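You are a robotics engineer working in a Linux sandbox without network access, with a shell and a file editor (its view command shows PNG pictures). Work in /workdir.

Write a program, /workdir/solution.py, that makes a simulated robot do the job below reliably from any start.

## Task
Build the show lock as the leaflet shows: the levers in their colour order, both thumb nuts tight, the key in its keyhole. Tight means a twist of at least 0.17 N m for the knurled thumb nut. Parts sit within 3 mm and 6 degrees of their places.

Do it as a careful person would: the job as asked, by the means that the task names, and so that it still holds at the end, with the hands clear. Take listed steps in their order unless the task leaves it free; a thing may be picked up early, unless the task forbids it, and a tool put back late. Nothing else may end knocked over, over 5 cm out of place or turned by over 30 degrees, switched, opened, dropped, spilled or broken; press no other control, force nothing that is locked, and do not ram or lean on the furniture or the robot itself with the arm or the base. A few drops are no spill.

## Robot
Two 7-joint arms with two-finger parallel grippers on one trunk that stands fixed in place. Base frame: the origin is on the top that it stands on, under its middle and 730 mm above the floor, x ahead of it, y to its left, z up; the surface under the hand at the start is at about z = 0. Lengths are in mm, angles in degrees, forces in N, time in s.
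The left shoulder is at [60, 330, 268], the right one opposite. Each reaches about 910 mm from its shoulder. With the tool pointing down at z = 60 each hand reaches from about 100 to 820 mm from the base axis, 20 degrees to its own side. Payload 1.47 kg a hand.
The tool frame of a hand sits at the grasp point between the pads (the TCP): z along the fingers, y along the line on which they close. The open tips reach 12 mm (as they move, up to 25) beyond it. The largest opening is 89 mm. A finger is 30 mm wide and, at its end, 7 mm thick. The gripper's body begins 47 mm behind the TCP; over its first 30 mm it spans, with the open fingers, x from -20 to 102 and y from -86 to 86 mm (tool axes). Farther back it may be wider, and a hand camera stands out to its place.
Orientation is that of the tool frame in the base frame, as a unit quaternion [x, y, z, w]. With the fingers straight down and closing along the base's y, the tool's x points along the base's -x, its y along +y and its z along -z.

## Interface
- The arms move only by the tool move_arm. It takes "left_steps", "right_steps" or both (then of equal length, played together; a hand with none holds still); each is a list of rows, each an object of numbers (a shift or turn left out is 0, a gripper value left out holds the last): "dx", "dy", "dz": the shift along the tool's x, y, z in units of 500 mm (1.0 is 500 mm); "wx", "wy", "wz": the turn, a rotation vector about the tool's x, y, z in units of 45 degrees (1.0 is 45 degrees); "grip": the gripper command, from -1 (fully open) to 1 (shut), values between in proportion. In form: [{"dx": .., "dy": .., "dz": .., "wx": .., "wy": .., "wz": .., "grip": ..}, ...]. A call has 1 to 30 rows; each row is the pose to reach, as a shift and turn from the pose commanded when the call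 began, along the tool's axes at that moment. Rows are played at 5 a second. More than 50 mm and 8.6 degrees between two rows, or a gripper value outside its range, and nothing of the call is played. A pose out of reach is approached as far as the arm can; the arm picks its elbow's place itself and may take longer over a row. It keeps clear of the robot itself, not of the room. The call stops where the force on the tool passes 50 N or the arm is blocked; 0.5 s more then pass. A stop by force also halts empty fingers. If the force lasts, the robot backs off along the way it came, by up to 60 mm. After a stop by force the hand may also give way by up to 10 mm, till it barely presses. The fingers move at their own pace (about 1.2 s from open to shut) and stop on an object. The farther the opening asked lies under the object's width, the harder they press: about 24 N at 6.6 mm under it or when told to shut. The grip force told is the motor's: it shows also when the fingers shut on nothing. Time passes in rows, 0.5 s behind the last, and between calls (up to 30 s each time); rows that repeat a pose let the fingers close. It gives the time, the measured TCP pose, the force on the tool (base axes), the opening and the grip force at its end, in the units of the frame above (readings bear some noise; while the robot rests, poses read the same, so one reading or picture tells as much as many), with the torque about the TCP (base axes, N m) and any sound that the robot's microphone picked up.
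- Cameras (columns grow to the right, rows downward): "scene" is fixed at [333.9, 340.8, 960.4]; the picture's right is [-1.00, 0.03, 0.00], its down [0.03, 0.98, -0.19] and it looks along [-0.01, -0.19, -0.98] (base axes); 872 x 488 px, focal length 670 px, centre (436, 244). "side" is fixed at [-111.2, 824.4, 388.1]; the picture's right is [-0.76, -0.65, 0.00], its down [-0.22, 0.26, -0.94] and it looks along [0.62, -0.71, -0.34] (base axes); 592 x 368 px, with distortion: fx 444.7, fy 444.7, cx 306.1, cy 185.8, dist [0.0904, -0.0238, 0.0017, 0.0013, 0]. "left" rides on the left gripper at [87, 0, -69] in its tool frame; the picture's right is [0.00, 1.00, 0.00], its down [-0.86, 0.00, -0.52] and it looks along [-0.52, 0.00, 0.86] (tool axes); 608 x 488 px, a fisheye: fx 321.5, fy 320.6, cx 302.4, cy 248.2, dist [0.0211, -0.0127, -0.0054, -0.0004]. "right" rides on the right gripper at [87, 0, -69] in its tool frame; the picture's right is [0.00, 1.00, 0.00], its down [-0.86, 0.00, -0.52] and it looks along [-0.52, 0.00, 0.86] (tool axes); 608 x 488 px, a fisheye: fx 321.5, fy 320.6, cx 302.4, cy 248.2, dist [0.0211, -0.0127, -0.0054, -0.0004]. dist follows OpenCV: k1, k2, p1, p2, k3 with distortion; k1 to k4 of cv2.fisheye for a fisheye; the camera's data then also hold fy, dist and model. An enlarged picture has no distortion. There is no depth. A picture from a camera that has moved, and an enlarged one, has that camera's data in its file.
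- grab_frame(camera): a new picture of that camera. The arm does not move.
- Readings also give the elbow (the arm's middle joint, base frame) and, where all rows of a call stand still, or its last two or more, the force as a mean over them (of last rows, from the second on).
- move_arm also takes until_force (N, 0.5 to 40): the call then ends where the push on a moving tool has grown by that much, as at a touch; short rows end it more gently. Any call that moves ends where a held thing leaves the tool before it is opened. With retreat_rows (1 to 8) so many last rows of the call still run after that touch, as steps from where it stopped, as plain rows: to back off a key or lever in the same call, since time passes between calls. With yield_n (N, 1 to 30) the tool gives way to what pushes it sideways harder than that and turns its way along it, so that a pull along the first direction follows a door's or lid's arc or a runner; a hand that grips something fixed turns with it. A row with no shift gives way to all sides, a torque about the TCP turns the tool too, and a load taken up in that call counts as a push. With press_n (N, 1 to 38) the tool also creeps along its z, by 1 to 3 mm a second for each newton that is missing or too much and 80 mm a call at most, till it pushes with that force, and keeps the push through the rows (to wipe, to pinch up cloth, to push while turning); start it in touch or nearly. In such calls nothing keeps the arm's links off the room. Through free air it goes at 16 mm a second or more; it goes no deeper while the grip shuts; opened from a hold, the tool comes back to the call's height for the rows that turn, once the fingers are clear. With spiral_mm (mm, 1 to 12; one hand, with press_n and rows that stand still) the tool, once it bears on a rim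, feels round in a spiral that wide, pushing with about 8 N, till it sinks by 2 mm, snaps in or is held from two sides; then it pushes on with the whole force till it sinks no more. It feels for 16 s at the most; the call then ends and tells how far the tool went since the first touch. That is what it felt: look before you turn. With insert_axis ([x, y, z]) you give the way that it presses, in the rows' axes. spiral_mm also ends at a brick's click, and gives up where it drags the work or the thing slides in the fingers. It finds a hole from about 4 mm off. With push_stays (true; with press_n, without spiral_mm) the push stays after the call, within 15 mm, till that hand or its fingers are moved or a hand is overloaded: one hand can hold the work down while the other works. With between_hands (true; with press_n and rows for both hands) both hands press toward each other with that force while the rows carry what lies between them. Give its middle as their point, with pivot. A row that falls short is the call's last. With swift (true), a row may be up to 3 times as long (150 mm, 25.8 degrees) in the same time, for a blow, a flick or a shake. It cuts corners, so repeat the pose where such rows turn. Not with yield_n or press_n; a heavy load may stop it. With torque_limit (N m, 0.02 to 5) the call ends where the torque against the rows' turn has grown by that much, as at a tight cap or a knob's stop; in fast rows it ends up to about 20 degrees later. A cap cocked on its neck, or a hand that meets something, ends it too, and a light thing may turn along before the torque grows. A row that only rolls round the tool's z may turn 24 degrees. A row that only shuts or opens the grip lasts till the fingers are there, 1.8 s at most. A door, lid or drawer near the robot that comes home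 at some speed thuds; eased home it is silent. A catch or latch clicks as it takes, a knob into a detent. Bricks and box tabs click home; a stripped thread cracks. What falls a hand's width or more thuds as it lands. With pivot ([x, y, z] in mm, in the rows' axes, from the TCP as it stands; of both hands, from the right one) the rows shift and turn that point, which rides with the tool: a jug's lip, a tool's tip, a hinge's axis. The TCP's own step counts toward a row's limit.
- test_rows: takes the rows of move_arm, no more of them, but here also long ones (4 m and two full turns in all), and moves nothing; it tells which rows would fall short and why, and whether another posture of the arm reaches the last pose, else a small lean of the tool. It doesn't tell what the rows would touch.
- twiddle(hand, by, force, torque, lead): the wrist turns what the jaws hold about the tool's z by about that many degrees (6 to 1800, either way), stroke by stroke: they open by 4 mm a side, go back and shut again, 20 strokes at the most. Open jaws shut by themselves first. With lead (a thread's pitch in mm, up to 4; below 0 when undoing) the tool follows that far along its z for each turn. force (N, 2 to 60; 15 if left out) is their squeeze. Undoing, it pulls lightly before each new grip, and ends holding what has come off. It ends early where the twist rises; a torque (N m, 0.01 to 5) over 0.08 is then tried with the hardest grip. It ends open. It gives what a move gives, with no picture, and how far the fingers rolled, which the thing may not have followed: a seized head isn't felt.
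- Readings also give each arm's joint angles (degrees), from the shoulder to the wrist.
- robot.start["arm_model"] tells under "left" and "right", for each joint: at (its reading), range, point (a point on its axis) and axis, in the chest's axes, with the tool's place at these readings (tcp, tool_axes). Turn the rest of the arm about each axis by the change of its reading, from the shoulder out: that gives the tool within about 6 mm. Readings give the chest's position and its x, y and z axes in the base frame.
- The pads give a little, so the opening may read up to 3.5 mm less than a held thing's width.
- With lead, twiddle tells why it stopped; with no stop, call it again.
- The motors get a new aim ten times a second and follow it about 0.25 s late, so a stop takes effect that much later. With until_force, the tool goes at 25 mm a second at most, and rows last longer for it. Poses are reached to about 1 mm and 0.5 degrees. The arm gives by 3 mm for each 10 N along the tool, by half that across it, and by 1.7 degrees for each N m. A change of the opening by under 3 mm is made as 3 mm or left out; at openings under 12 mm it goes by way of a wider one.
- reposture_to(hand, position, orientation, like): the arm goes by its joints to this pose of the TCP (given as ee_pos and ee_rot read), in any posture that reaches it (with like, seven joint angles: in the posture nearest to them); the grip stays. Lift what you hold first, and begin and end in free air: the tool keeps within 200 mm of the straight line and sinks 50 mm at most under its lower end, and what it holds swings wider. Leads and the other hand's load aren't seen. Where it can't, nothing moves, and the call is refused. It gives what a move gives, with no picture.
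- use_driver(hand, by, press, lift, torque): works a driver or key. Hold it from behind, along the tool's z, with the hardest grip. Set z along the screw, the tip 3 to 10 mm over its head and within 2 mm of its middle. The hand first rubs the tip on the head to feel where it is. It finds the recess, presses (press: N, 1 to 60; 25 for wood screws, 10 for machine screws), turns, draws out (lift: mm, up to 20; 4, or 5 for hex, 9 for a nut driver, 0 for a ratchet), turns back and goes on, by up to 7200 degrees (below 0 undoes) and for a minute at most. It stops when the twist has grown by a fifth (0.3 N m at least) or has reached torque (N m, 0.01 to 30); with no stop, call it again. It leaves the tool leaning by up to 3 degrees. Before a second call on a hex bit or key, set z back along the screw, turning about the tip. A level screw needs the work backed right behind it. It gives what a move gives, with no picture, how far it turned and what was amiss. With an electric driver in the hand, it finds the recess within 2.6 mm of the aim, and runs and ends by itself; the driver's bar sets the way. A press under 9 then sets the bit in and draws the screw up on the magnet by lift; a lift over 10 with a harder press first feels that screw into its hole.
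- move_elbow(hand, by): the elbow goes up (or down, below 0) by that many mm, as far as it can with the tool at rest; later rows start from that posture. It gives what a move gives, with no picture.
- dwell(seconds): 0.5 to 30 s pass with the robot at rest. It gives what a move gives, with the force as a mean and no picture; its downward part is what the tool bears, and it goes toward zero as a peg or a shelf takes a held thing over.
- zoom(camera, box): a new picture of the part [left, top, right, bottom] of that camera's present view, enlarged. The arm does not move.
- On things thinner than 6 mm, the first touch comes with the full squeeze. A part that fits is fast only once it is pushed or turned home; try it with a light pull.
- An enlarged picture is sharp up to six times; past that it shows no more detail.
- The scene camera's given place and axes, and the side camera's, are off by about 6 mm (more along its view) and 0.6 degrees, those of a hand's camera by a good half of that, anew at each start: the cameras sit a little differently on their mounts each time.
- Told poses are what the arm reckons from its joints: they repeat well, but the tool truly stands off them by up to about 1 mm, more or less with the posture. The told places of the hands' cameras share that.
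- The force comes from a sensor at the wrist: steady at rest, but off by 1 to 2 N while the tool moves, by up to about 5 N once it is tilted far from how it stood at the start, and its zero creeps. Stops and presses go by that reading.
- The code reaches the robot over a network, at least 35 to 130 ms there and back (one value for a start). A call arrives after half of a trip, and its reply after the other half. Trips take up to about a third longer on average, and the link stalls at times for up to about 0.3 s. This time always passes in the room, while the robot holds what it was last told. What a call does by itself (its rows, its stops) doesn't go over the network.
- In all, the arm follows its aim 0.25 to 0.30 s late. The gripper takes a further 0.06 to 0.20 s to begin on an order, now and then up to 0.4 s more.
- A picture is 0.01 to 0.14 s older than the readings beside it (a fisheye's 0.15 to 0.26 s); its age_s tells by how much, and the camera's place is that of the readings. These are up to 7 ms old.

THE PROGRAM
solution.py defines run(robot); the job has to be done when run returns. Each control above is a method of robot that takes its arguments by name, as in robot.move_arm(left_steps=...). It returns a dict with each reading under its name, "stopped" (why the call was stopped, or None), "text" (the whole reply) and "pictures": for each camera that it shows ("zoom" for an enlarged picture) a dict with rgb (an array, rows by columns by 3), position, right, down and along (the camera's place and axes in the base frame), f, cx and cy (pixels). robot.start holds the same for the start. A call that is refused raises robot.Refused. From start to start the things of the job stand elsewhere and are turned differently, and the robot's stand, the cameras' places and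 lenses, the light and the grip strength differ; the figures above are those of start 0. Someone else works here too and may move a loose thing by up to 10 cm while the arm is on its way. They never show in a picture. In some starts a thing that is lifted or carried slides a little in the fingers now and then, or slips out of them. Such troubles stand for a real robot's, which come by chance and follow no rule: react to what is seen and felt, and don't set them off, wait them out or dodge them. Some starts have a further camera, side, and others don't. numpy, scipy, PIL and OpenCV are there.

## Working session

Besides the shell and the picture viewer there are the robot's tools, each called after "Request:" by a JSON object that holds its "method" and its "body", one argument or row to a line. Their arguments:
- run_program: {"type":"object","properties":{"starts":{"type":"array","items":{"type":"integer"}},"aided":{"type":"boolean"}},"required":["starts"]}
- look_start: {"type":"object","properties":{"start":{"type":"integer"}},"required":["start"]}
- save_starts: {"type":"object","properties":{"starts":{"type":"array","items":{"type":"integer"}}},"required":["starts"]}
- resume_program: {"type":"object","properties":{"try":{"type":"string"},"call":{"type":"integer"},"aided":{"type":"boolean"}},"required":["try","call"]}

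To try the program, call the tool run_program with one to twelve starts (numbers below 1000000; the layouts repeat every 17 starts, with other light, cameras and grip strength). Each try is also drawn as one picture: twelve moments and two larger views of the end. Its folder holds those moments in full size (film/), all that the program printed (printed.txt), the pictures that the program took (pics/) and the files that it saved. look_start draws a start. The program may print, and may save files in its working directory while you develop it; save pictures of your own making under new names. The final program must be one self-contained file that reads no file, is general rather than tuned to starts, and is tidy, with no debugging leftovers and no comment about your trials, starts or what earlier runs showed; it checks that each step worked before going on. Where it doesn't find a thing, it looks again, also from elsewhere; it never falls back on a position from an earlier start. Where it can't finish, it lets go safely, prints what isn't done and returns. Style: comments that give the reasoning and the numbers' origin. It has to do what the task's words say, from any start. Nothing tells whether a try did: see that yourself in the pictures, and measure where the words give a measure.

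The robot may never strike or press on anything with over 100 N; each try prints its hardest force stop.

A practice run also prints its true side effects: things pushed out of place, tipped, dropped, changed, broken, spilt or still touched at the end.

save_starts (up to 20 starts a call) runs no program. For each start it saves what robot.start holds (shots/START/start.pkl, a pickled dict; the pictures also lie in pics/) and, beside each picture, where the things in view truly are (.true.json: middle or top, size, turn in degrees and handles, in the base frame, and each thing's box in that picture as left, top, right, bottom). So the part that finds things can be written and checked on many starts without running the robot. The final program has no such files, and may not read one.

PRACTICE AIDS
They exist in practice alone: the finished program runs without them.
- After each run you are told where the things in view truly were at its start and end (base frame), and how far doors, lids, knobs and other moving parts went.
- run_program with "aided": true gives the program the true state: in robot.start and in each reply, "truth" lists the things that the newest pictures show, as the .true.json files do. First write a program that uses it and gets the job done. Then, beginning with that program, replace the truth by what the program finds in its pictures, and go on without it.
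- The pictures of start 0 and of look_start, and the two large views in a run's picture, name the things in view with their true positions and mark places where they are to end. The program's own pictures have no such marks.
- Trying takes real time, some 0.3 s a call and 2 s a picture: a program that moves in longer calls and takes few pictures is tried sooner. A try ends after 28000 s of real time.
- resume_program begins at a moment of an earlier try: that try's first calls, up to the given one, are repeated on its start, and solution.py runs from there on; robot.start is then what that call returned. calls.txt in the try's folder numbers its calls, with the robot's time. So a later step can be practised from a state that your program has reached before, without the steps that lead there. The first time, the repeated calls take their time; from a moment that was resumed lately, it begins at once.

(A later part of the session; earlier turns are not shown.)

Request:
{"method": "run_program", "body": {
  "starts": [100,101,102,103,104,105,106,107,108,109,110,111],
  "aided": true
}}

```text
start 100: the program ran to its end; ended at 1848 s after 1121 calls; force stops 0; side effects: none; picture: runs/025_start100/film.png
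truly, at the start (base frame, mm): show lock case middle [264.0, 111.0, 31.0], turned -90.0 degrees; lock bolt middle [355.0, 50.0, 10.0], turned 88.0 degrees; red lock lever middle [428.0, 215.0, 20.0], turned 0.0 degrees; blue lock lever middle [428.0, 111.0, 20.0], turned 0.0 degrees; gold lock lever middle [428.0, 7.0, 20.0], turned 0.0 degrees; green lock lever middle [428.0, 163.0, 20.0], turned 0.0 degrees; purple lock lever middle [428.0, 59.0, 20.0], turned 0.0 degrees; pivot collar middle [90.0, 72.0, 21.0], turned -96.0 degrees; latch bar middle [355.0, 318.0, 10.0], turned -112.0 degrees; handle follower middle [401.0, -110.0, 16.0], turned -88.0 degrees; keyway sleeve middle [433.0, -50.0, 12.0], turned -67.0 degrees; clear lock cover middle [302.0, -116.0, 28.0], turned -83.0 degrees; show lock key middle [427.0, 302.0, 45.0], turned -90.0 degrees; knurled thumb nut middle [238.0, 389.0, 7.0], turned 91.0 degrees; knurled thumb nut middle [155.0, 156.0, 7.0], turned 87.0 degrees; key block middle [424.0, 302.0, 15.0], turned -90.0 degrees
truly, at the end (base frame, mm): show lock case middle [264.0, 115.0, 31.0], turned -89.0 degrees; lock bolt middle [266.0, 94.0, 33.0], turned -90.0 degrees; red lock lever middle [265.0, 116.0, 28.0], turned -89.0 degrees; blue lock lever middle [265.0, 116.0, 30.0], turned -89.0 degrees; gold lock lever middle [265.0, 116.0, 34.0], turned -89.0 degrees; green lock lever middle [265.0, 116.0, 37.0], turned -90.0 degrees; purple lock lever middle [265.0, 116.0, 40.0], turned -90.0 degrees; pivot collar middle [265.0, 137.0, 44.0], turned -107.0 degrees; latch bar middle [297.0, 91.0, 33.0], turned -90.0 degrees; handle follower middle [293.0, 156.0, 39.0], turned -101.0 degrees; keyway sleeve middle [236.0, 113.0, 35.0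], turned -87.0 degrees; clear lock cover middle [220.0, -80.0, 16.0], turned 120.0 degrees; show lock key middle [427.0, 302.0, 45.0], turned -90.0 degrees; knurled thumb nut middle [238.0, 389.0, 7.0], turned 91.0 degrees; knurled thumb nut middle [155.0, 156.0, 7.0], turned 87.0 degrees; carriage leaflet middle [593.0, -439.0, 133.0], turned -90.0 degrees
[719s c448] Another attempt is needed: the cover has slid too far in the fingers.
[817s c518] Another attempt is needed: the cover does not go in.
[922s c579] Another attempt is needed: the cover has slid too far in the fingers.
[1038s c657] Another attempt is needed: the cover does not go in.
[1163s c737] Another attempt is needed: the cover does not go in.
[1201s c758] Another attempt is needed: the part has slipped out of the fingers.
[1421s c869] Another attempt is needed: the cover has slid too far in the fingers.
[1515s c922] Another attempt is needed: the cover has slid too far in the fingers.
[1630s c997] Another attempt is needed: the cover has slid too far in the fingers.
[1712s c1049] Another attempt is needed: the cover has slid too far in the fingers.
[1808s c1108] Giving up: the cover has slid too far in the fingers. Not done: cover, nut, nut, key.
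[1848s c1121] real 2989 s, cpu 195

start 101: the program ran to its end; ended at 1234 s after 613 calls; force stops 0; side effects: none; picture: runs/025_start101/film.png
truly, at the start (base frame, mm): show lock case middle [347.0, 174.0, 31.0], turned -91.0 degrees; lock bolt middle [221.0, 137.0, 10.0], turned 108.0 degrees; red lock lever middle [467.0, 273.0, 20.0], turned 0.0 degrees; blue lock lever middle [467.0, 169.0, 20.0], turned 0.0 degrees; gold lock lever middle [468.0, 65.0, 20.0], turned 0.0 degrees; green lock lever middle [467.0, 221.0, 20.0], turned 0.0 degrees; purple lock lever middle [467.0, 117.0, 20.0], turned 0.0 degrees; pivot collar middle [192.0, 30.0, 21.0], turned -65.0 degrees; latch bar middle [280.0, 390.0, 10.0], turned -133.0 degrees; handle follower middle [291.0, -22.0, 16.0], turned 21.0 degrees; keyway sleeve middle [119.0, 49.0, 12.0], turned 33.0 degrees; clear lock cover middle [420.0, -43.0, 26.0], turned 129.0 degrees; show lock key middle [474.0, 363.0, 45.0], turned -109.0 degrees; knurled thumb nut middle [559.0, 375.0, 7.0], turned 145.0 degrees; knurled thumb nut middle [302.0, 318.0, 7.0], turned 103.0 degrees; key block middle [472.0, 364.0, 15.0], turned -109.0 degrees
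truly, at the end (base frame, mm): show lock case middle [347.0, 174.0, 31.0], turned -91.0 degrees; lock bolt middle [348.0, 153.0, 33.0], turned -91.0 degrees; red lock lever middle [349.0, 175.0, 28.0], turned -91.0 degrees; blue lock lever middle [349.0, 175.0, 31.0], turned -91.0 degrees; gold lock lever middle [349.0, 175.0, 34.0], turned -91.0 degrees; green lock lever middle [349.0, 175.0, 37.0], turned -91.0 degrees; purple lock lever middle [349.0, 175.0, 40.0], turned -91.0 degrees; pivot collar middle [349.0, 196.0, 44.0], turned -37.0 degrees; latch bar middle [380.0, 149.0, 33.0], turned -92.0 degrees; handle follower middle [374.0, 219.0, 39.0], turned 89.0 degrees; keyway sleeve middle [320.0, 173.0, 35.0], turned -91.0 degrees; clear lock cover middle [347.0, 174.0, 59.0], turned -91.0 degrees; show lock key middle [319.0, 173.0, 62.0], turned -91.0 degrees; knurled thumb nut middle [365.0, 124.0, 58.0], turned -162.0 degrees; knurled thumb nut middle [316.0, 225.0, 58.0], turned 55.0 degrees; uncut steel key middle [474.0, -492.0, 19.0], turned -90.0 degrees
[227s c138] Another attempt is needed: the left arm has fallen short of its goal.
[1221s c608] The lock is built.
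[1234s c613] real 2822 s, cpu 81

start 102: the program ran to its end; ended at 1541 s after 756 calls; force stops 0; side effects: none; picture: runs/025_start102/film.png
truly, at the start (base frame, mm): show lock case middle [297.0, 143.0, 31.0], turned 17.0 degrees; lock bolt middle [237.0, 355.0, 10.0], turned 2.0 degrees; red lock lever middle [473.0, 252.0, 20.0], turned 1.0 degrees; blue lock lever middle [475.0, 148.0, 20.0], turned 1.0 degrees; gold lock lever middle [477.0, 44.0, 20.0], turned 1.0 degrees; green lock lever middle [474.0, 200.0, 20.0], turned 1.0 degrees; purple lock lever middle [476.0, 96.0, 20.0], turned 1.0 degrees; pivot collar middle [249.0, -11.0, 21.0], turned -89.0 degrees; latch bar middle [203.0, 405.0, 10.0], turned -4.0 degrees; handle follower middle [272.0, 264.0, 16.0], turned 77.0 degrees; keyway sleeve middle [98.0, 82.0, 12.0], turned -179.0 degrees; clear lock cover middle [335.0, -48.0, 30.0], turned 93.0 degrees; show lock key middle [423.0, 353.0, 45.0], turned -74.0 degrees; knurled thumb nut middle [293.0, 410.0, 7.0], turned 116.0 degrees; knurled thumb nut middle [195.0, 269.0, 7.0], turned -70.0 degrees; cover rest middle [364.0, -39.0, 9.0], turned -84.0 degrees
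truly, at the end (base frame, mm): show lock case middle [297.0, 143.0, 31.0], turned 16.0 degrees; lock bolt middle [317.0, 152.0, 33.0], turned 16.0 degrees; red lock lever middle [295.0, 145.0, 28.0], turned 18.0 degrees; blue lock lever middle [295.0, 146.0, 31.0], turned 17.0 degrees; gold lock lever middle [295.0, 146.0, 34.0], turned 17.0 degrees; green lock lever middle [295.0, 146.0, 37.0], turned 17.0 degrees; purple lock lever middle [295.0, 145.0, 40.0], turned 17.0 degrees; pivot collar middle [275.0, 139.0, 44.0], turned -49.0 degrees; latch bar middle [311.0, 182.0, 33.0], turned 16.0 degrees; handle follower middle [246.0, 156.0, 39.0], turned 16.0 degrees; keyway sleeve middle [307.0, 118.0, 35.0], turned 17.0 degrees; clear lock cover middle [297.0, 143.0, 59.0], turned 16.0 degrees; show lock key middle [307.0, 118.0, 62.0], turned 16.0 degrees; knurled thumb nut middle [258.0, 99.0, 58.0], turned 36.0 degrees; knurled thumb nut middle [339.0, 176.0, 58.0], turned -128.0 degrees; uncut steel key middle [474.0, -492.0, 19.0], turned -90.0 degrees
[177s c105] Another attempt is needed: the right camera could not be calibrated on the case.
[1529s c752] The lock is built.
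[1541s c756] real 3200 s, cpu 127

start 103: the program ran to its end; ended at 1493 s after 723 calls; force stops 0; side effects: none; picture: runs/025_start103/film.png
truly, at the start (base frame, mm): show lock case middle [277.0, 305.0, 31.0], turned 165.0 degrees; lock bolt middle [345.0, 472.0, 10.0], turned 1.0 degrees; red lock lever middle [473.0, 362.0, 20.0], turned -7.0 degrees; blue lock lever middle [461.0, 259.0, 20.0], turned -7.0 degrees; gold lock lever middle [449.0, 155.0, 20.0], turned -7.0 degrees; green lock lever middle [467.0, 310.0, 20.0], turned -7.0 degrees; purple lock lever middle [455.0, 207.0, 20.0], turned -7.0 degrees; pivot collar middle [175.0, 168.0, 21.0], turned -77.0 degrees; latch bar middle [233.0, 413.0, 10.0], turned 0.0 degrees; handle follower middle [109.0, 139.0, 16.0], turned -165.0 degrees; keyway sleeve middle [245.0, -12.0, 12.0], turned 129.0 degrees; clear lock cover middle [403.0, 64.0, 22.0], turned 84.0 degrees; show lock key middle [455.0, 454.0, 45.0], turned -82.0 degrees; knurled thumb nut middle [109.0, 411.0, 7.0], turned 8.0 degrees; knurled thumb nut middle [410.0, 528.0, 7.0], turned -134.0 degrees; black ball knob middle [369.0, -61.0, 22.0], turned 90.0 degrees
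truly, at the end (base frame, mm): show lock case middle [311.0, 302.0, 31.0], turned 166.0 degrees; lock bolt middle [289.0, 305.0, 33.0], turned 166.0 degrees; red lock lever middle [311.0, 300.0, 28.0], turned 166.0 degrees; blue lock lever middle [311.0, 300.0, 30.0], turned 165.0 degrees; gold lock lever middle [311.0, 299.0, 34.0], turned 166.0 degrees; green lock lever middle [312.0, 300.0, 37.0], turned 166.0 degrees; purple lock lever middle [311.0, 300.0, 40.0], turned 166.0 degrees; pivot collar middle [331.0, 294.0, 44.0], turned -30.0 degrees; latch bar middle [279.0, 276.0, 33.0], turned 164.0 degrees; handle follower middle [347.0, 266.0, 39.0], turned 166.0 degrees; keyway sleeve middle [316.0, 328.0, 35.0], turned 165.0 degrees; clear lock cover middle [311.0, 302.0, 59.0], turned 165.0 degrees; show lock key middle [316.0, 329.0, 62.0], turned 166.0 degrees; knurled thumb nut middle [367.0, 320.0, 58.0], turned 17.0 degrees; knurled thumb nut middle [257.0, 295.0, 58.0], turned 179.0 degrees; swarf pan middle [369.0, -517.0, 9.0], turned -90.0 degrees
[1483s c719] The lock is built.
[1493s c723] real 3180 s, cpu 70

start 104: the program ran to its end; ended at 1270 s after 628 calls; force stops 0; side effects: none; picture: runs/025_start104/film.png
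truly, at the start (base frame, mm): show lock case middle [327.0, 168.0, 31.0], turned -92.0 degrees; lock bolt middle [281.0, 313.0, 10.0], turned -19.0 degrees; red lock lever middle [472.0, 271.0, 20.0], turned 0.0 degrees; blue lock lever middle [473.0, 167.0, 20.0], turned 0.0 degrees; gold lock lever middle [473.0, 64.0, 20.0], turned -2.0 degrees; green lock lever middle [472.0, 219.0, 20.0], turned 0.0 degrees; purple lock lever middle [473.0, 115.0, 20.0], turned 0.0 degrees; pivot collar middle [269.0, 35.0, 21.0], turned -58.0 degrees; latch bar middle [172.0, 409.0, 10.0], turned 41.0 degrees; handle follower middle [146.0, 153.0, 16.0], turned 40.0 degrees; keyway sleeve middle [223.0, 138.0, 12.0], turned -17.0 degrees; clear lock cover middle [432.0, -19.0, 25.0], turned -71.0 degrees; show lock key middle [485.0, 350.0, 45.0], turned -88.0 degrees; knurled thumb nut middle [460.0, 432.0, 7.0], turned 80.0 degrees; knurled thumb nut middle [356.0, 401.0, 7.0], turned 48.0 degrees; cover rest middle [369.0, -18.0, 9.0], turned -90.0 degrees
truly, at the end (base frame, mm): show lock case middle [327.0, 168.0, 31.0], turned -92.0 degrees; lock bolt middle [328.0, 147.0, 33.0], turned -92.0 degrees; red lock lever middle [329.0, 168.0, 28.0], turned -93.0 degrees; blue lock lever middle [329.0, 169.0, 31.0], turned -93.0 degrees; gold lock lever middle [329.0, 169.0, 34.0], turned -92.0 degrees; green lock lever middle [329.0, 169.0, 37.0], turned -93.0 degrees; purple lock lever middle [329.0, 169.0, 40.0], turned -93.0 degrees; pivot collar middle [330.0, 189.0, 44.0], turned -32.0 degrees; latch bar middle [359.0, 142.0, 33.0], turned -93.0 degrees; handle follower middle [355.0, 212.0, 39.0], turned 88.0 degrees; keyway sleeve middle [300.0, 166.0, 35.0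], turned -94.0 degrees; clear lock cover middle [327.0, 167.0, 59.0], turned -92.0 degrees; show lock key middle [301.0, 166.0, 62.0], turned -92.0 degrees; knurled thumb nut middle [344.0, 117.0, 58.0], turned 11.0 degrees; knurled thumb nut middle [297.0, 219.0, 58.0], turned -20.0 degrees; uncut steel key middle [474.0, -492.0, 19.0], turned -90.0 degrees
[1256s c623] The lock is built.
[1270s c628] real 2977 s, cpu 64

start 105: the program ran to its end; ended at 1247 s after 610 calls; force stops 0; side effects: none; picture: runs/025_start105/film.png
truly, at the start (base frame, mm): show lock case middle [220.0, 153.0, 31.0], turned -7.0 degrees; lock bolt middle [212.0, 304.0, 10.0], turned -3.0 degrees; red lock lever middle [478.0, 265.0, 20.0], turned 0.0 degrees; blue lock lever middle [478.0, 161.0, 20.0], turned 0.0 degrees; gold lock lever middle [478.0, 57.0, 20.0], turned 0.0 degrees; green lock lever middle [478.0, 213.0, 20.0], turned 0.0 degrees; purple lock lever middle [478.0, 109.0, 20.0], turned 0.0 degrees; pivot collar middle [250.0, 21.0, 21.0], turned -88.0 degrees; latch bar middle [328.0, 395.0, 10.0], turned 69.0 degrees; handle follower middle [236.0, -110.0, 16.0], turned -118.0 degrees; keyway sleeve middle [209.0, 48.0, 12.0], turned 95.0 degrees; clear lock cover middle [358.0, -59.0, 30.0], turned -88.0 degrees; show lock key middle [480.0, 363.0, 45.0], turned -109.0 degrees; knurled thumb nut middle [386.0, 426.0, 7.0], turned -146.0 degrees; knurled thumb nut middle [381.0, 178.0, 7.0], turned 17.0 degrees; key block middle [477.0, 364.0, 15.0], turned -109.0 degrees
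truly, at the end (base frame, mm): show lock case middle [220.0, 153.0, 31.0], turned -8.0 degrees; lock bolt middle [241.0, 152.0, 33.0], turned -8.0 degrees; red lock lever middle [219.0, 155.0, 28.0], turned -8.0 degrees; blue lock lever middle [219.0, 155.0, 30.0], turned -8.0 degrees; gold lock lever middle [219.0, 155.0, 34.0], turned -8.0 degrees; green lock lever middle [219.0, 155.0, 37.0], turned -8.0 degrees; purple lock lever middle [219.0, 155.0, 40.0], turned -9.0 degrees; pivot collar middle [199.0, 158.0, 44.0], turned -79.0 degrees; latch bar middle [249.0, 182.0, 33.0], turned -9.0 degrees; handle follower middle [179.0, 185.0, 39.0], turned -7.0 degrees; keyway sleeve middle [219.0, 126.0, 35.0], turned -6.0 degrees; clear lock cover middle [220.0, 152.0, 59.0], turned -8.0 degrees; show lock key middle [219.0, 126.0, 62.0], turned -8.0 degrees; knurled thumb nut middle [166.0, 128.0, 58.0], turned 108.0 degrees; knurled thumb nut middle [272.0, 165.0, 58.0], turned -13.0 degrees; uncut steel key middle [474.0, -492.0, 19.0], turned -90.0 degrees
[1233s c605] The lock is built.
[1247s c610] real 2913 s, cpu 72

start 106: the program ran to its end; ended at 1264 s after 612 calls; force stops 0; side effects: none; picture: runs/025_start106/film.png
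truly, at the start (base frame, mm): show lock case middle [267.0, 154.0, 31.0], turned 82.0 degrees; lock bolt middle [215.0, 333.0, 10.0], turned -178.0 degrees; red lock lever middle [478.0, 265.0, 20.0], turned 0.0 degrees; blue lock lever middle [478.0, 161.0, 20.0], turned 0.0 degrees; gold lock lever middle [478.0, 57.0, 20.0], turned 0.0 degrees; green lock lever middle [478.0, 213.0, 20.0], turned 0.0 degrees; purple lock lever middle [478.0, 109.0, 20.0], turned 0.0 degrees; pivot collar middle [387.0, 119.0, 21.0], turned -106.0 degrees; latch bar middle [121.0, 102.0, 10.0], turned 90.0 degrees; handle follower middle [263.0, -57.0, 16.0], turned -8.0 degrees; keyway sleeve middle [442.0, -86.0, 12.0], turned -19.0 degrees; clear lock cover middle [343.0, -61.0, 30.0], turned -94.0 degrees; show lock key middle [420.0, 390.0, 45.0], turned -81.0 degrees; knurled thumb nut middle [332.0, 307.0, 7.0], turned -117.0 degrees; knurled thumb nut middle [291.0, 412.0, 7.0], turned 154.0 degrees; show lock leaflet middle [643.0, 161.0, 133.0], turned -90.0 degrees
truly, at the end (base frame, mm): show lock case middle [266.0, 154.0, 31.0], turned 82.0 degrees; lock bolt middle [267.0, 176.0, 33.0], turned 82.0 degrees; red lock lever middle [264.0, 153.0, 28.0], turned 82.0 degrees; blue lock lever middle [264.0, 153.0, 31.0], turned 83.0 degrees; gold lock lever middle [264.0, 153.0, 34.0], turned 83.0 degrees; green lock lever middle [264.0, 153.0, 37.0], turned 83.0 degrees; purple lock lever middle [265.0, 153.0, 40.0], turned 82.0 degrees; pivot collar middle [262.0, 132.0, 44.0], turned -109.0 degrees; latch bar middle [237.0, 183.0, 33.0], turned 82.0 degrees; handle follower middle [235.0, 112.0, 39.0], turned 83.0 degrees; keyway sleeve middle [293.0, 152.0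, 35.0], turned 81.0 degrees; clear lock cover middle [267.0, 153.0, 59.0], turned 82.0 degrees; show lock key middle [294.0, 151.0, 62.0], turned 82.0 degrees; knurled thumb nut middle [254.0, 206.0, 58.0], turned -176.0 degrees; knurled thumb nut middle [292.0, 100.0, 58.0], turned 78.0 degrees; uncut steel key middle [474.0, -492.0, 19.0], turned -90.0 degrees
[1249s c607] The lock is built.
[1264s c612] real 3095 s, cpu 68

start 107: the program ran to its end; ended at 1520 s after 790 calls; force stops 0; side effects: none; picture: runs/025_start107/film.png
truly, at the start (base frame, mm): show lock case middle [314.0, 161.0, 31.0], turned -90.0 degrees; lock bolt middle [293.0, 308.0, 10.0], turned 10.0 degrees; red lock lever middle [478.0, 265.0, 20.0], turned 0.0 degrees; blue lock lever middle [478.0, 161.0, 20.0], turned 0.0 degrees; gold lock lever middle [478.0, 57.0, 20.0], turned 0.0 degrees; green lock lever middle [478.0, 213.0, 20.0], turned 0.0 degrees; purple lock lever middle [478.0, 109.0, 20.0], turned 0.0 degrees; pivot collar middle [188.0, 67.0, 21.0], turned -127.0 degrees; latch bar middle [205.0, 372.0, 10.0], turned 165.0 degrees; handle follower middle [193.0, -45.0, 16.0], turned 33.0 degrees; keyway sleeve middle [408.0, 59.0, 12.0], turned -165.0 degrees; clear lock cover middle [473.0, -46.0, 12.0], turned -102.0 degrees; show lock key middle [363.0, 421.0, 45.0], turned -114.0 degrees; knurled thumb nut middle [506.0, 363.0, 7.0], turned 64.0 degrees; knurled thumb nut middle [191.0, 275.0, 7.0], turned -107.0 degrees; show lock leaflet middle [643.0, 161.0, 133.0], turned -90.0 degrees
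truly, at the end (base frame, mm): show lock case middle [314.0, 161.0, 31.0], turned -90.0 degrees; lock bolt middle [315.0, 139.0, 33.0], turned -90.0 degrees; red lock lever middle [316.0, 162.0, 28.0], turned -90.0 degrees; blue lock lever middle [316.0, 162.0, 30.0], turned -90.0 degrees; gold lock lever middle [316.0, 163.0, 34.0], turned -90.0 degrees; green lock lever middle [316.0, 163.0, 37.0], turned -90.0 degrees; purple lock lever middle [316.0, 162.0, 40.0], turned -89.0 degrees; pivot collar middle [316.0, 183.0, 44.0], turned -98.0 degrees; latch bar middle [347.0, 135.0, 33.0], turned -90.0 degrees; handle follower middle [340.0, 206.0, 39.0], turned 90.0 degrees; keyway sleeve middle [287.0, 159.0, 35.0], turned -90.0 degrees; clear lock cover middle [314.0, 161.0, 59.0], turned -90.0 degrees; show lock key middle [286.0, 159.0, 62.0], turned -90.0 degrees; knurled thumb nut middle [282.0, 212.0, 58.0], turned 19.0 degrees; knurled thumb nut middle [333.0, 111.0, 58.0], turned -175.0 degrees; uncut steel key middle [474.0, -492.0, 19.0], turned -90.0 degrees
[292s c181] Another attempt is needed: the part has slipped out of the fingers.
[436s c279] Another attempt is needed: the part has slipped out of the fingers.
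[953s c628] Another attempt is needed: the nut has slid too far in the fingers.
[1507s c785] The lock is built.
[1520s c790] real 3094 s, cpu 130

start 108: the program ran to its end; ended at 1186 s after 582 calls; force stops 0; side effects: none; picture: runs/025_start108/film.png
truly, at the start (base frame, mm): show lock case middle [318.0, 158.0, 31.0], turned -93.0 degrees; lock bolt middle [172.0, 254.0, 10.0], turned 13.0 degrees; red lock lever middle [478.0, 265.0, 20.0], turned 0.0 degrees; blue lock lever middle [478.0, 161.0, 20.0], turned 0.0 degrees; gold lock lever middle [478.0, 57.0, 20.0], turned 0.0 degrees; green lock lever middle [478.0, 213.0, 20.0], turned 0.0 degrees; purple lock lever middle [478.0, 109.0, 20.0], turned 0.0 degrees; pivot collar middle [173.0, 117.0, 21.0], turned -117.0 degrees; latch bar middle [199.0, 317.0, 10.0], turned -12.0 degrees; handle follower middle [135.0, 64.0, 16.0], turned 31.0 degrees; keyway sleeve middle [243.0, 35.0, 12.0], turned -38.0 degrees; clear lock cover middle [426.0, -65.0, 25.0], turned -168.0 degrees; show lock key middle [472.0, 392.0, 45.0], turned -86.0 degrees; knurled thumb nut middle [352.0, 340.0, 7.0], turned -103.0 degrees; knurled thumb nut middle [413.0, 359.0, 7.0], turned -90.0 degrees; cover rest middle [360.0, -42.0, 9.0], turned -73.0 degrees
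truly, at the end (base frame, mm): show lock case middle [318.0, 158.0, 31.0], turned -93.0 degrees; lock bolt middle [319.0, 136.0, 33.0], turned -93.0 degrees; red lock lever middle [320.0, 158.0, 28.0], turned -93.0 degrees; blue lock lever middle [320.0, 158.0, 30.0], turned -93.0 degrees; gold lock lever middle [320.0, 158.0, 34.0], turned -92.0 degrees; green lock lever middle [320.0, 159.0, 37.0], turned -93.0 degrees; purple lock lever middle [320.0, 159.0, 40.0], turned -93.0 degrees; pivot collar middle [321.0, 180.0, 44.0], turned -89.0 degrees; latch bar middle [350.0, 130.0, 33.0], turned -94.0 degrees; handle follower middle [346.0, 201.0, 39.0], turned 87.0 degrees; keyway sleeve middle [291.0, 157.0, 35.0], turned -93.0 degrees; clear lock cover middle [318.0, 157.0, 59.0], turned -93.0 degrees; show lock key middle [290.0, 156.0, 62.0], turned -93.0 degrees; knurled thumb nut middle [335.0, 107.0, 58.0], turned -150.0 degrees; knurled thumb nut middle [288.0, 209.0, 58.0], turned -142.0 degrees; uncut steel key middle [474.0, -492.0, 19.0], turned -90.0 degrees
[1172s c577] The lock is built.
[1186s c582] real 2779 s, cpu 56

start 109: the program ran to its end; ended at 1484 s after 721 calls; force stops 0; side effects: none; picture: runs/025_start109/film.png
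truly, at the start (base frame, mm): show lock case middle [173.0, 157.0, 31.0], turned 99.0 degrees; lock bolt middle [209.0, 308.0, 10.0], turned 8.0 degrees; red lock lever middle [490.0, 260.0, 20.0], turned -1.0 degrees; blue lock lever middle [488.0, 156.0, 20.0], turned -1.0 degrees; gold lock lever middle [486.0, 52.0, 20.0], turned -1.0 degrees; green lock lever middle [489.0, 208.0, 20.0], turned -1.0 degrees; purple lock lever middle [487.0, 104.0, 20.0], turned -1.0 degrees; pivot collar middle [263.0, -3.0, 21.0], turned -101.0 degrees; latch bar middle [203.0, 416.0, 10.0], turned -53.0 degrees; handle follower middle [403.0, 297.0, 16.0], turned 124.0 degrees; keyway sleeve middle [206.0, -72.0, 12.0], turned 57.0 degrees; clear lock cover middle [379.0, 37.0, 27.0], turned 94.0 degrees; show lock key middle [437.0, 387.0, 45.0], turned -115.0 degrees; knurled thumb nut middle [411.0, 148.0, 7.0], turned 134.0 degrees; knurled thumb nut middle [369.0, 390.0, 7.0], turned -81.0 degrees; lever rack middle [489.0, 156.0, 9.0], turned -91.0 degrees
truly, at the end (base frame, mm): show lock case middle [194.0, 125.0, 31.0], turned 100.0 degrees; lock bolt middle [188.0, 145.0, 33.0], turned 100.0 degrees; red lock lever middle [193.0, 124.0, 28.0], turned 100.0 degrees; blue lock lever middle [192.0, 123.0, 31.0], turned 100.0 degrees; gold lock lever middle [193.0, 123.0, 34.0], turned 100.0 degrees; green lock lever middle [193.0, 124.0, 37.0], turned 100.0 degrees; purple lock lever middle [193.0, 124.0, 40.0], turned 100.0 degrees; pivot collar middle [196.0, 103.0, 44.0], turned -100.0 degrees; latch bar middle [157.0, 144.0, 33.0], turned 99.0 degrees; handle follower middle [177.0, 76.0, 39.0], turned 100.0 degrees; keyway sleeve middle [221.0, 132.0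, 35.0], turned 98.0 degrees; clear lock cover middle [195.0, 126.0, 59.0], turned 100.0 degrees; show lock key middle [222.0, 132.0, 62.0], turned 100.0 degrees; knurled thumb nut middle [166.0, 171.0, 58.0], turned -168.0 degrees; knurled thumb nut middle [235.0, 82.0, 58.0], turned -177.0 degrees; uncut steel key middle [474.0, -492.0, 19.0], turned -90.0 degrees
[863s c537] Another attempt is needed: the fingers do not hold the cover as they should.
[1470s c716] The lock is built.
[1484s c721] real 3214 s, cpu 70

start 110: the program ran to its end; ended at 1411 s after 698 calls; force stops 0; side effects: none; picture: runs/025_start110/film.png
truly, at the start (base frame, mm): show lock case middle [276.0, 131.0, 31.0], turned -90.0 degrees; lock bolt middle [233.0, 252.0, 10.0], turned -1.0 degrees; red lock lever middle [428.0, 215.0, 20.0], turned 0.0 degrees; blue lock lever middle [428.0, 111.0, 20.0], turned 0.0 degrees; gold lock lever middle [428.0, 7.0, 20.0], turned 0.0 degrees; green lock lever middle [428.0, 163.0, 20.0], turned 0.0 degrees; purple lock lever middle [428.0, 59.0, 20.0], turned 0.0 degrees; pivot collar middle [265.0, 2.0, 21.0], turned -93.0 degrees; latch bar middle [276.0, 338.0, 10.0], turned -53.0 degrees; handle follower middle [143.0, 2.0, 16.0], turned -38.0 degrees; keyway sleeve middle [128.0, 118.0, 12.0], turned 14.0 degrees; clear lock cover middle [197.0, -130.0, 21.0], turned 3.0 degrees; show lock key middle [378.0, 307.0, 45.0], turned -71.0 degrees; knurled thumb nut middle [533.0, 332.0, 7.0], turned 58.0 degrees; knurled thumb nut middle [125.0, 261.0, 7.0], turned 74.0 degrees; show lock leaflet middle [596.0, 72.0, 133.0], turned -88.0 degrees
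truly, at the end (base frame, mm): show lock case middle [276.0, 131.0, 31.0], turned -90.0 degrees; lock bolt middle [278.0, 110.0, 33.0], turned -90.0 degrees; red lock lever middle [278.0, 132.0, 28.0], turned -90.0 degrees; blue lock lever middle [278.0, 132.0, 31.0], turned -90.0 degrees; gold lock lever middle [278.0, 133.0, 34.0], turned -90.0 degrees; green lock lever middle [278.0, 133.0, 37.0], turned -90.0 degrees; purple lock lever middle [278.0, 133.0, 40.0], turned -90.0 degrees; pivot collar middle [278.0, 154.0, 44.0], turned -67.0 degrees; latch bar middle [309.0, 106.0, 33.0], turned -91.0 degrees; handle follower middle [302.0, 176.0, 39.0], turned -90.0 degrees; keyway sleeve middle [249.0, 129.0, 35.0], turned -90.0 degrees; clear lock cover middle [277.0, 131.0, 59.0], turned -90.0 degrees; show lock key middle [249.0, 129.0, 62.0], turned -90.0 degrees; knurled thumb nut middle [296.0, 81.0, 58.0], turned -85.0 degrees; knurled thumb nut middle [244.0, 181.0, 58.0], turned -81.0 degrees; carriage leaflet middle [593.0, -439.0, 133.0], turned -90.0 degrees
[301s c174] Another attempt is needed: the bolt has slid too far in the fingers.
[592s c382] Another attempt is needed: the part has slipped out of the fingers.
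[1398s c693] The lock is built.
[1411s c698] real 3028 s, cpu 99

start 111: the program ran to its end; ended at 1381 s after 675 calls; force stops 0; side effects: none; picture: runs/025_start111/film.png
truly, at the start (base frame, mm): show lock case middle [285.0, 137.0, 31.0], turned -90.0 degrees; lock bolt middle [91.0, 189.0, 10.0], turned 39.0 degrees; red lock lever middle [431.0, 173.0, 20.0], turned 1.0 degrees; blue lock lever middle [433.0, 69.0, 20.0], turned 1.0 degrees; gold lock lever middle [434.0, -35.0, 20.0], turned 1.0 degrees; green lock lever middle [432.0, 121.0, 20.0], turned 1.0 degrees; purple lock lever middle [433.0, 17.0, 20.0], turned 1.0 degrees; pivot collar middle [110.0, 47.0, 21.0], turned -122.0 degrees; latch bar middle [160.0, 300.0, 10.0], turned -115.0 degrees; handle follower middle [162.0, 96.0, 16.0], turned 61.0 degrees; keyway sleeve middle [419.0, -185.0, 12.0], turned -173.0 degrees; clear lock cover middle [284.0, -97.0, 27.0], turned -80.0 degrees; show lock key middle [307.0, 340.0, 45.0], turned -52.0 degrees; knurled thumb nut middle [423.0, 272.0, 7.0], turned 28.0 degrees; knurled thumb nut middle [223.0, 262.0, 7.0], turned -143.0 degrees; key block middle [305.0, 338.0, 15.0], turned -52.0 degrees
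truly, at the end (base frame, mm): show lock case middle [285.0, 137.0, 31.0], turned -90.0 degrees; lock bolt middle [286.0, 116.0, 33.0], turned -90.0 degrees; red lock lever middle [287.0, 139.0, 28.0], turned -88.0 degrees; blue lock lever middle [287.0, 138.0, 30.0], turned -88.0 degrees; gold lock lever middle [287.0, 138.0, 34.0], turned -89.0 degrees; green lock lever middle [287.0, 138.0, 37.0], turned -90.0 degrees; purple lock lever middle [287.0, 139.0, 40.0], turned -88.0 degrees; pivot collar middle [287.0, 159.0, 44.0], turned -110.0 degrees; latch bar middle [318.0, 112.0, 33.0], turned -91.0 degrees; handle follower middle [310.0, 182.0, 39.0], turned 90.0 degrees; keyway sleeve middle [258.0, 134.0, 35.0], turned -89.0 degrees; clear lock cover middle [285.0, 137.0, 59.0], turned -90.0 degrees; show lock key middle [257.0, 136.0, 62.0], turned -90.0 degrees; knurled thumb nut middle [304.0, 87.0, 58.0], turned -35.0 degrees; knurled thumb nut middle [252.0, 187.0, 58.0], turned -169.0 degrees; carriage leaflet middle [593.0, -439.0, 133.0], turned -90.0 degrees
[1366s c670] The lock is built.
[1381s c675] real 3039 s, cpu 105
```

```bash
cd /workdir; grep -n "cover\|PRINT\|free_place" runs/025_start100/log.txt | cut -c1-200 | sed -n 1,90p
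```

```text
30:[77s c49]   recognise cover [325. 115.  34.] 0.33 (354.0,109.0,4.6 y89.4 l1.1)
31:[77s c50]   recognise cover [321.  -0.  34.] 0.28 (327.8,-28.8,5.7 y-89.8 l4.3)
42:[122s c68]   recognise cover [337. 135.  34.] 0.45 (341.2,140.8,12.8 y90.1 l8.6)
48:[136s c77]   recognise cover [538. -54.  34.] 0.46 (546.0,-48.7,13.3 y90.0 l11.8)
51:[153s c83]   recognise cover [ 311. -112.   34.] 0.80 (301.7,-112.8,17.1 y-83.3 l14.4)
283:[694s c434] plan === cover (301.7,-112.8,17.1 y-83.3 l14.4) right cost 1.3 gap 27.0 pick [ 40. 330.  51.  56.  -1.  14.   0.] place [ 64. 494.  80.  25.]
289:[710s c444] look_at_held cover change [-0.14 -0.68 -0.27  0.09 -0.12 -0.07] gap 16.4
293:[719s c448] look_at_held cover change [-1.36 -0.31  5.77 -0.26  0.52 -0.04] gap 16.4
294:[719s c448] install TROUBLE the cover has slid too far in the fingers
295:[719s c448] PRINT Another attempt is needed: the cover has slid too far in the fingers.
296:[723s c450] free_place (180.0,-60.0,0.0 y-120.0 l0.0)(180.0,-60.0,0.0 y-120.0 l0.0)
300:[738s c455] recover done
301:[738s c457] plan === cover (180.0,-60.0,0.0 y-120.0 l0.0) right cost 1.1 gap 27.0 pick [ 64. 299.  33.  -4.  -0.  -0.   0.] place [ 64. 494.  80.  25.]
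307:[751s c467] look_at_held cover change [-0.43  0.03 -0.77  0.18  0.6  -0.  ] gap 16.4
310:[760s c471] look_at_held cover change [ 0.35 -0.28  0.18  0.1   0.2  -0.  ] gap 16.4
314:[765s c476] look_at_held cover change [-0.16  0.06  0.11 -0.15 -0.09  0.05] gap 16.4
322:[772s c482] look_at_held cover change [-0.08 -0.14  0.09 -0.16  0.4   0.02] gap 16.4
330:[781s c489] look_at_held cover change [-0.51 -0.11 -0.13 -0.15  1.49 -0.05] gap 16.4
338:[788s c496] look_at_held cover change [ 0.05  0.14 -0.05 -0.03  0.25 -0.05] gap 16.4
348:[799s c504] look_at_held cover change [-0.72 -0.45 -0.24 -0.62  3.34  0.1 ] gap 16.4
356:[808s c512] look_at_held cover change [-0.3   0.18  0.14 -0.13  0.27 -0.13] gap 16.4
365:[817s c518] install TROUBLE the cover does not go in
366:[817s c518] PRINT Another attempt is needed: the cover does not go in.
367:[822s c521] free_place (220.0,-100.0,0.0 y-120.0 l0.0)(220.0,-100.0,0.0 y-120.0 l0.0)
371:[836s c526] recover done
376:[849s c534] plan === cover (220.0,-100.0,0.0 y-120.0 l0.0) left cost 4.4 gap 27.0 pick [-68. 464.  33. -52.   0.  -0.  -0.] place [-45. 303.  80. -45.]
382:[873s c546] look_at_held cover change [ 0.06  0.34  0.04 -0.1   0.02 -0.08] gap 16.4
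385:[882s c550] look_at_held cover change [ 0.11  0.06 -0.22  0.03  0.05 -0.08] gap 16.4
389:[887s c555] look_at_held cover change [ 0.03  0.08 -0.05  0.02 -0.05 -0.  ] gap 16.4
398:[898s c564] look_at_held cover change [ 0.61  0.01 -0.01  0.64 -3.13  0.16] gap 16.4
409:[910s c572] look_at_held cover change [ 0.86  0.5   0.11  0.47 -3.8   0.22] gap 16.4
418:[922s c579] look_at_held cover change [ 0.77 -0.09 -0.32  0.5  -3.2  -0.  ] gap 16.4
419:[922s c579] install TROUBLE the cover has slid too far in the fingers
420:[922s c579] PRINT Another attempt is needed: the cover has slid too far in the fingers.
421:[928s c582] free_place (220.0,-80.0,0.0 y-60.0 l0.0)(220.0,-80.0,0.0 y-60.0 l0.0)
425:[942s c587] recover done
428:[948s c592] plan === cover (220.0,-80.0,0.0 y-60.0 l0.0) left cost 5.2 gap 27.0 pick [-67. 435.  33.   7.   0.  -0.  -0.] place [-45. 303.  80. -45.]
434:[963s c602] look_at_held cover change [-0.14 -0.08 -0.03  0.25  0.35  0.18] gap 16.4
437:[973s c606] look_at_held cover change [ 0.32  0.12 -1.45  1.1   0.05  0.  ] gap 16.4
441:[978s c611] look_at_held cover change [ 0.09  1.07 -0.72  0.5  -0.08  0.05] gap 16.4
450:[986s c618] look_at_held cover change [ 0.62 -0.05 -0.2   0.51 -3.51  0.22] gap 16.4
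458:[998s c625] look_at_held cover change [ 0.59 -0.13  0.03  0.31 -2.29 -0.22] gap 16.4
468:[1007s c633] look_at_held cover change [-0.12 -0.13 -0.09 -0.08 -0.01  0.06] gap 16.4
476:[1016s c640] look_at_held cover change [ 0.    0.38 -0.09 -0.06 -0.01  0.02] gap 16.4
486:[1026s c648] look_at_held cover change [-0.16 -0.02 -0.02 -0.26 -0.04  0.1 ] gap 16.4
495:[1038s c657] install TROUBLE the cover does not go in
496:[1038s c657] PRINT Another attempt is needed: the cover does not go in.
497:[1042s c660] free_place (160.0,-40.0,0.0 y-60.0 l0.0)(160.0,-40.0,0.0 y-60.0 l0.0)
501:[1057s c665] recover done
504:[1072s c671] plan === cover (160.0,-40.0,0.0 y-60.0 l0.0) right cost 8.3 gap 27.0 pick [ 70. 317.  33.  50.  -0.   0.  -0.] place [ 64. 494.  80.  26.]
510:[1093s c683] look_at_held cover change [-0.23 -0.42 -0.16  0.   -0.03 -0.05] gap 16.4
513:[1102s c687] look_at_held cover change [-0.16 -0.53 -0.24  0.07 -0.12 -0.1 ] gap 16.4
517:[1107s c692] look_at_held cover change [ 0.09  0.36  0.1  -0.07  0.08  0.01] gap 16.4
527:[1116s c700] look_at_held cover change [-0.19  0.2   0.13 -0.42  2.23 -0.2 ] gap 16.4
535:[1126s c708] look_at_held cover change [-0.2   0.06  0.09 -0.36  1.39 -0.13] gap 16.4
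543:[1137s c717] look_at_held cover change [-0.18 -0.04 -0.26  0.02  0.13 -0.02] gap 16.4
553:[1147s c725] look_at_held cover change [-0.76 -0.37  0.13 -0.55  3.02  0.23] gap 16.4
561:[1155s c732] look_at_held cover change [-0.    0.04 -0.04 -0.02 -0.09  0.06] gap 16.4
568:[1163s c737] install TROUBLE the cover does not go in
569:[1163s c737] PRINT Another attempt is needed: the cover does not go in.
570:[1167s c740] free_place (300.0,260.0,0.0 y180.0 l0.0)(300.0,260.0,0.0 y180.0 l0.0)
573:[1183s c745] recover done
574:[1183s c747] plan === cover (300.0,260.0,0.0 y180.0 l0.0) right cost 9.4 gap 27.0 pick [ 67. 629.  33. -67.  -0.   0.   0.] place [ 64. 494.  80.  25.]
580:[1197s c757] look_at_held cover change [ 0.2  -0.06 -0.83  0.07  0.59  0.09] gap 16.4
583:[1201s c758] PRINT Another attempt is needed: the part has slipped out of the fingers.
584:[1204s c760] recover done
587:[1208s c765] fallen? cover [322. 215.  23.] True 0.54 (318.5,219.8,0.2 y173.1 l2.8)
588:[1208s c766] fallen? cover [327.  92.  23.] True 0.96 (278.5,101.3,2.2 y89.9 l5.5)
589:[1208s c767] fallen? cover [259.  93.  23.] True 0.81 (257.5,103.9,32.8 y-89.6 l1.3)
590:[1208s c768] fallen? cover [257.  82.  23.] True 0.59 (260.8,108.4,38.6 y-88.7 l2.5)
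600:[1242s c781] confirm cover False None
610:[1269s c793] confirm cover False None
620:[1296s c805] confirm cover False None
623:[1306s c810] fallen? cover [322. 217.  23.] True 0.52 (317.9,219.6,0.4 y173.1 l3.2)
624:[1306s c810] fallen? cover [322. 217.  23.] False 0.93 (318.1,220.7,12.4 y172.9 l16.3)
625:[1306s c811] fallen? cover [258.  92.  23.] True 0.58 (259.3,109.0,42.0 y89.7 l0.9)
626:[1306s c812] fallen? cover [300. 260.  23.] True 0.53 (317.9,219.7,0.3 y173.0 l3.4)
627:[1306s c812] fallen? cover [300. 260.  23.] False 0.53 (317.9,219.7,0.3 y173.0 l3.4)
631:[1336s c817] confirm cover True (318.5,220.7,13.4 y172.9 l16.6)
632:[1336s c817] find cover (318.5,220.7,13.4 y172.9 l16.6)
637:[1357s c826] plan === cover (318.5,220.7,13.4 y172.9 l16.6) left cost 12.7 gap 27.0 pick [-23. 285.  48.  16. -17.  -0.  -0.] place [-45. 302.  80. 135.]
643:[1375s c836] look_at_held cover change [ 0.13 -0.15 -0.1   0.34  0.14 -0.  ] gap 16.4
646:[1386s c840] look_at_held cover change [ 0.54 -0.09  0.34 -0.08  0.1   0.11] gap 16.4
650:[1391s c845] look_at_held cover change [ 0.02  0.26  0.23  0.02  0.03 -0.04] gap 16.4
658:[1398s c851] look_at_held cover change [-1.09  0.07  0.13 -0.54  3.54 -0.05] gap 16.4
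666:[1407s c858] look_at_held cover change [-0.65  0.03 -0.37 -0.61  3.26  0.11] gap 16.4
676:[1421s c869] look_at_held cover change [-0.59  0.12  0.39 -0.47  2.96 -0.06] gap 16.4
677:[1421s c869] install TROUBLE the cover has slid too far in the fingers
678:[1421s c869] PRINT Another attempt is needed: the cover has slid too far in the fingers.
679:[1426s c872] free_place (320.0,320.0,0.0 y180.0 l0.0)(320.0,320.0,0.0 y180.0 l0.0)
```

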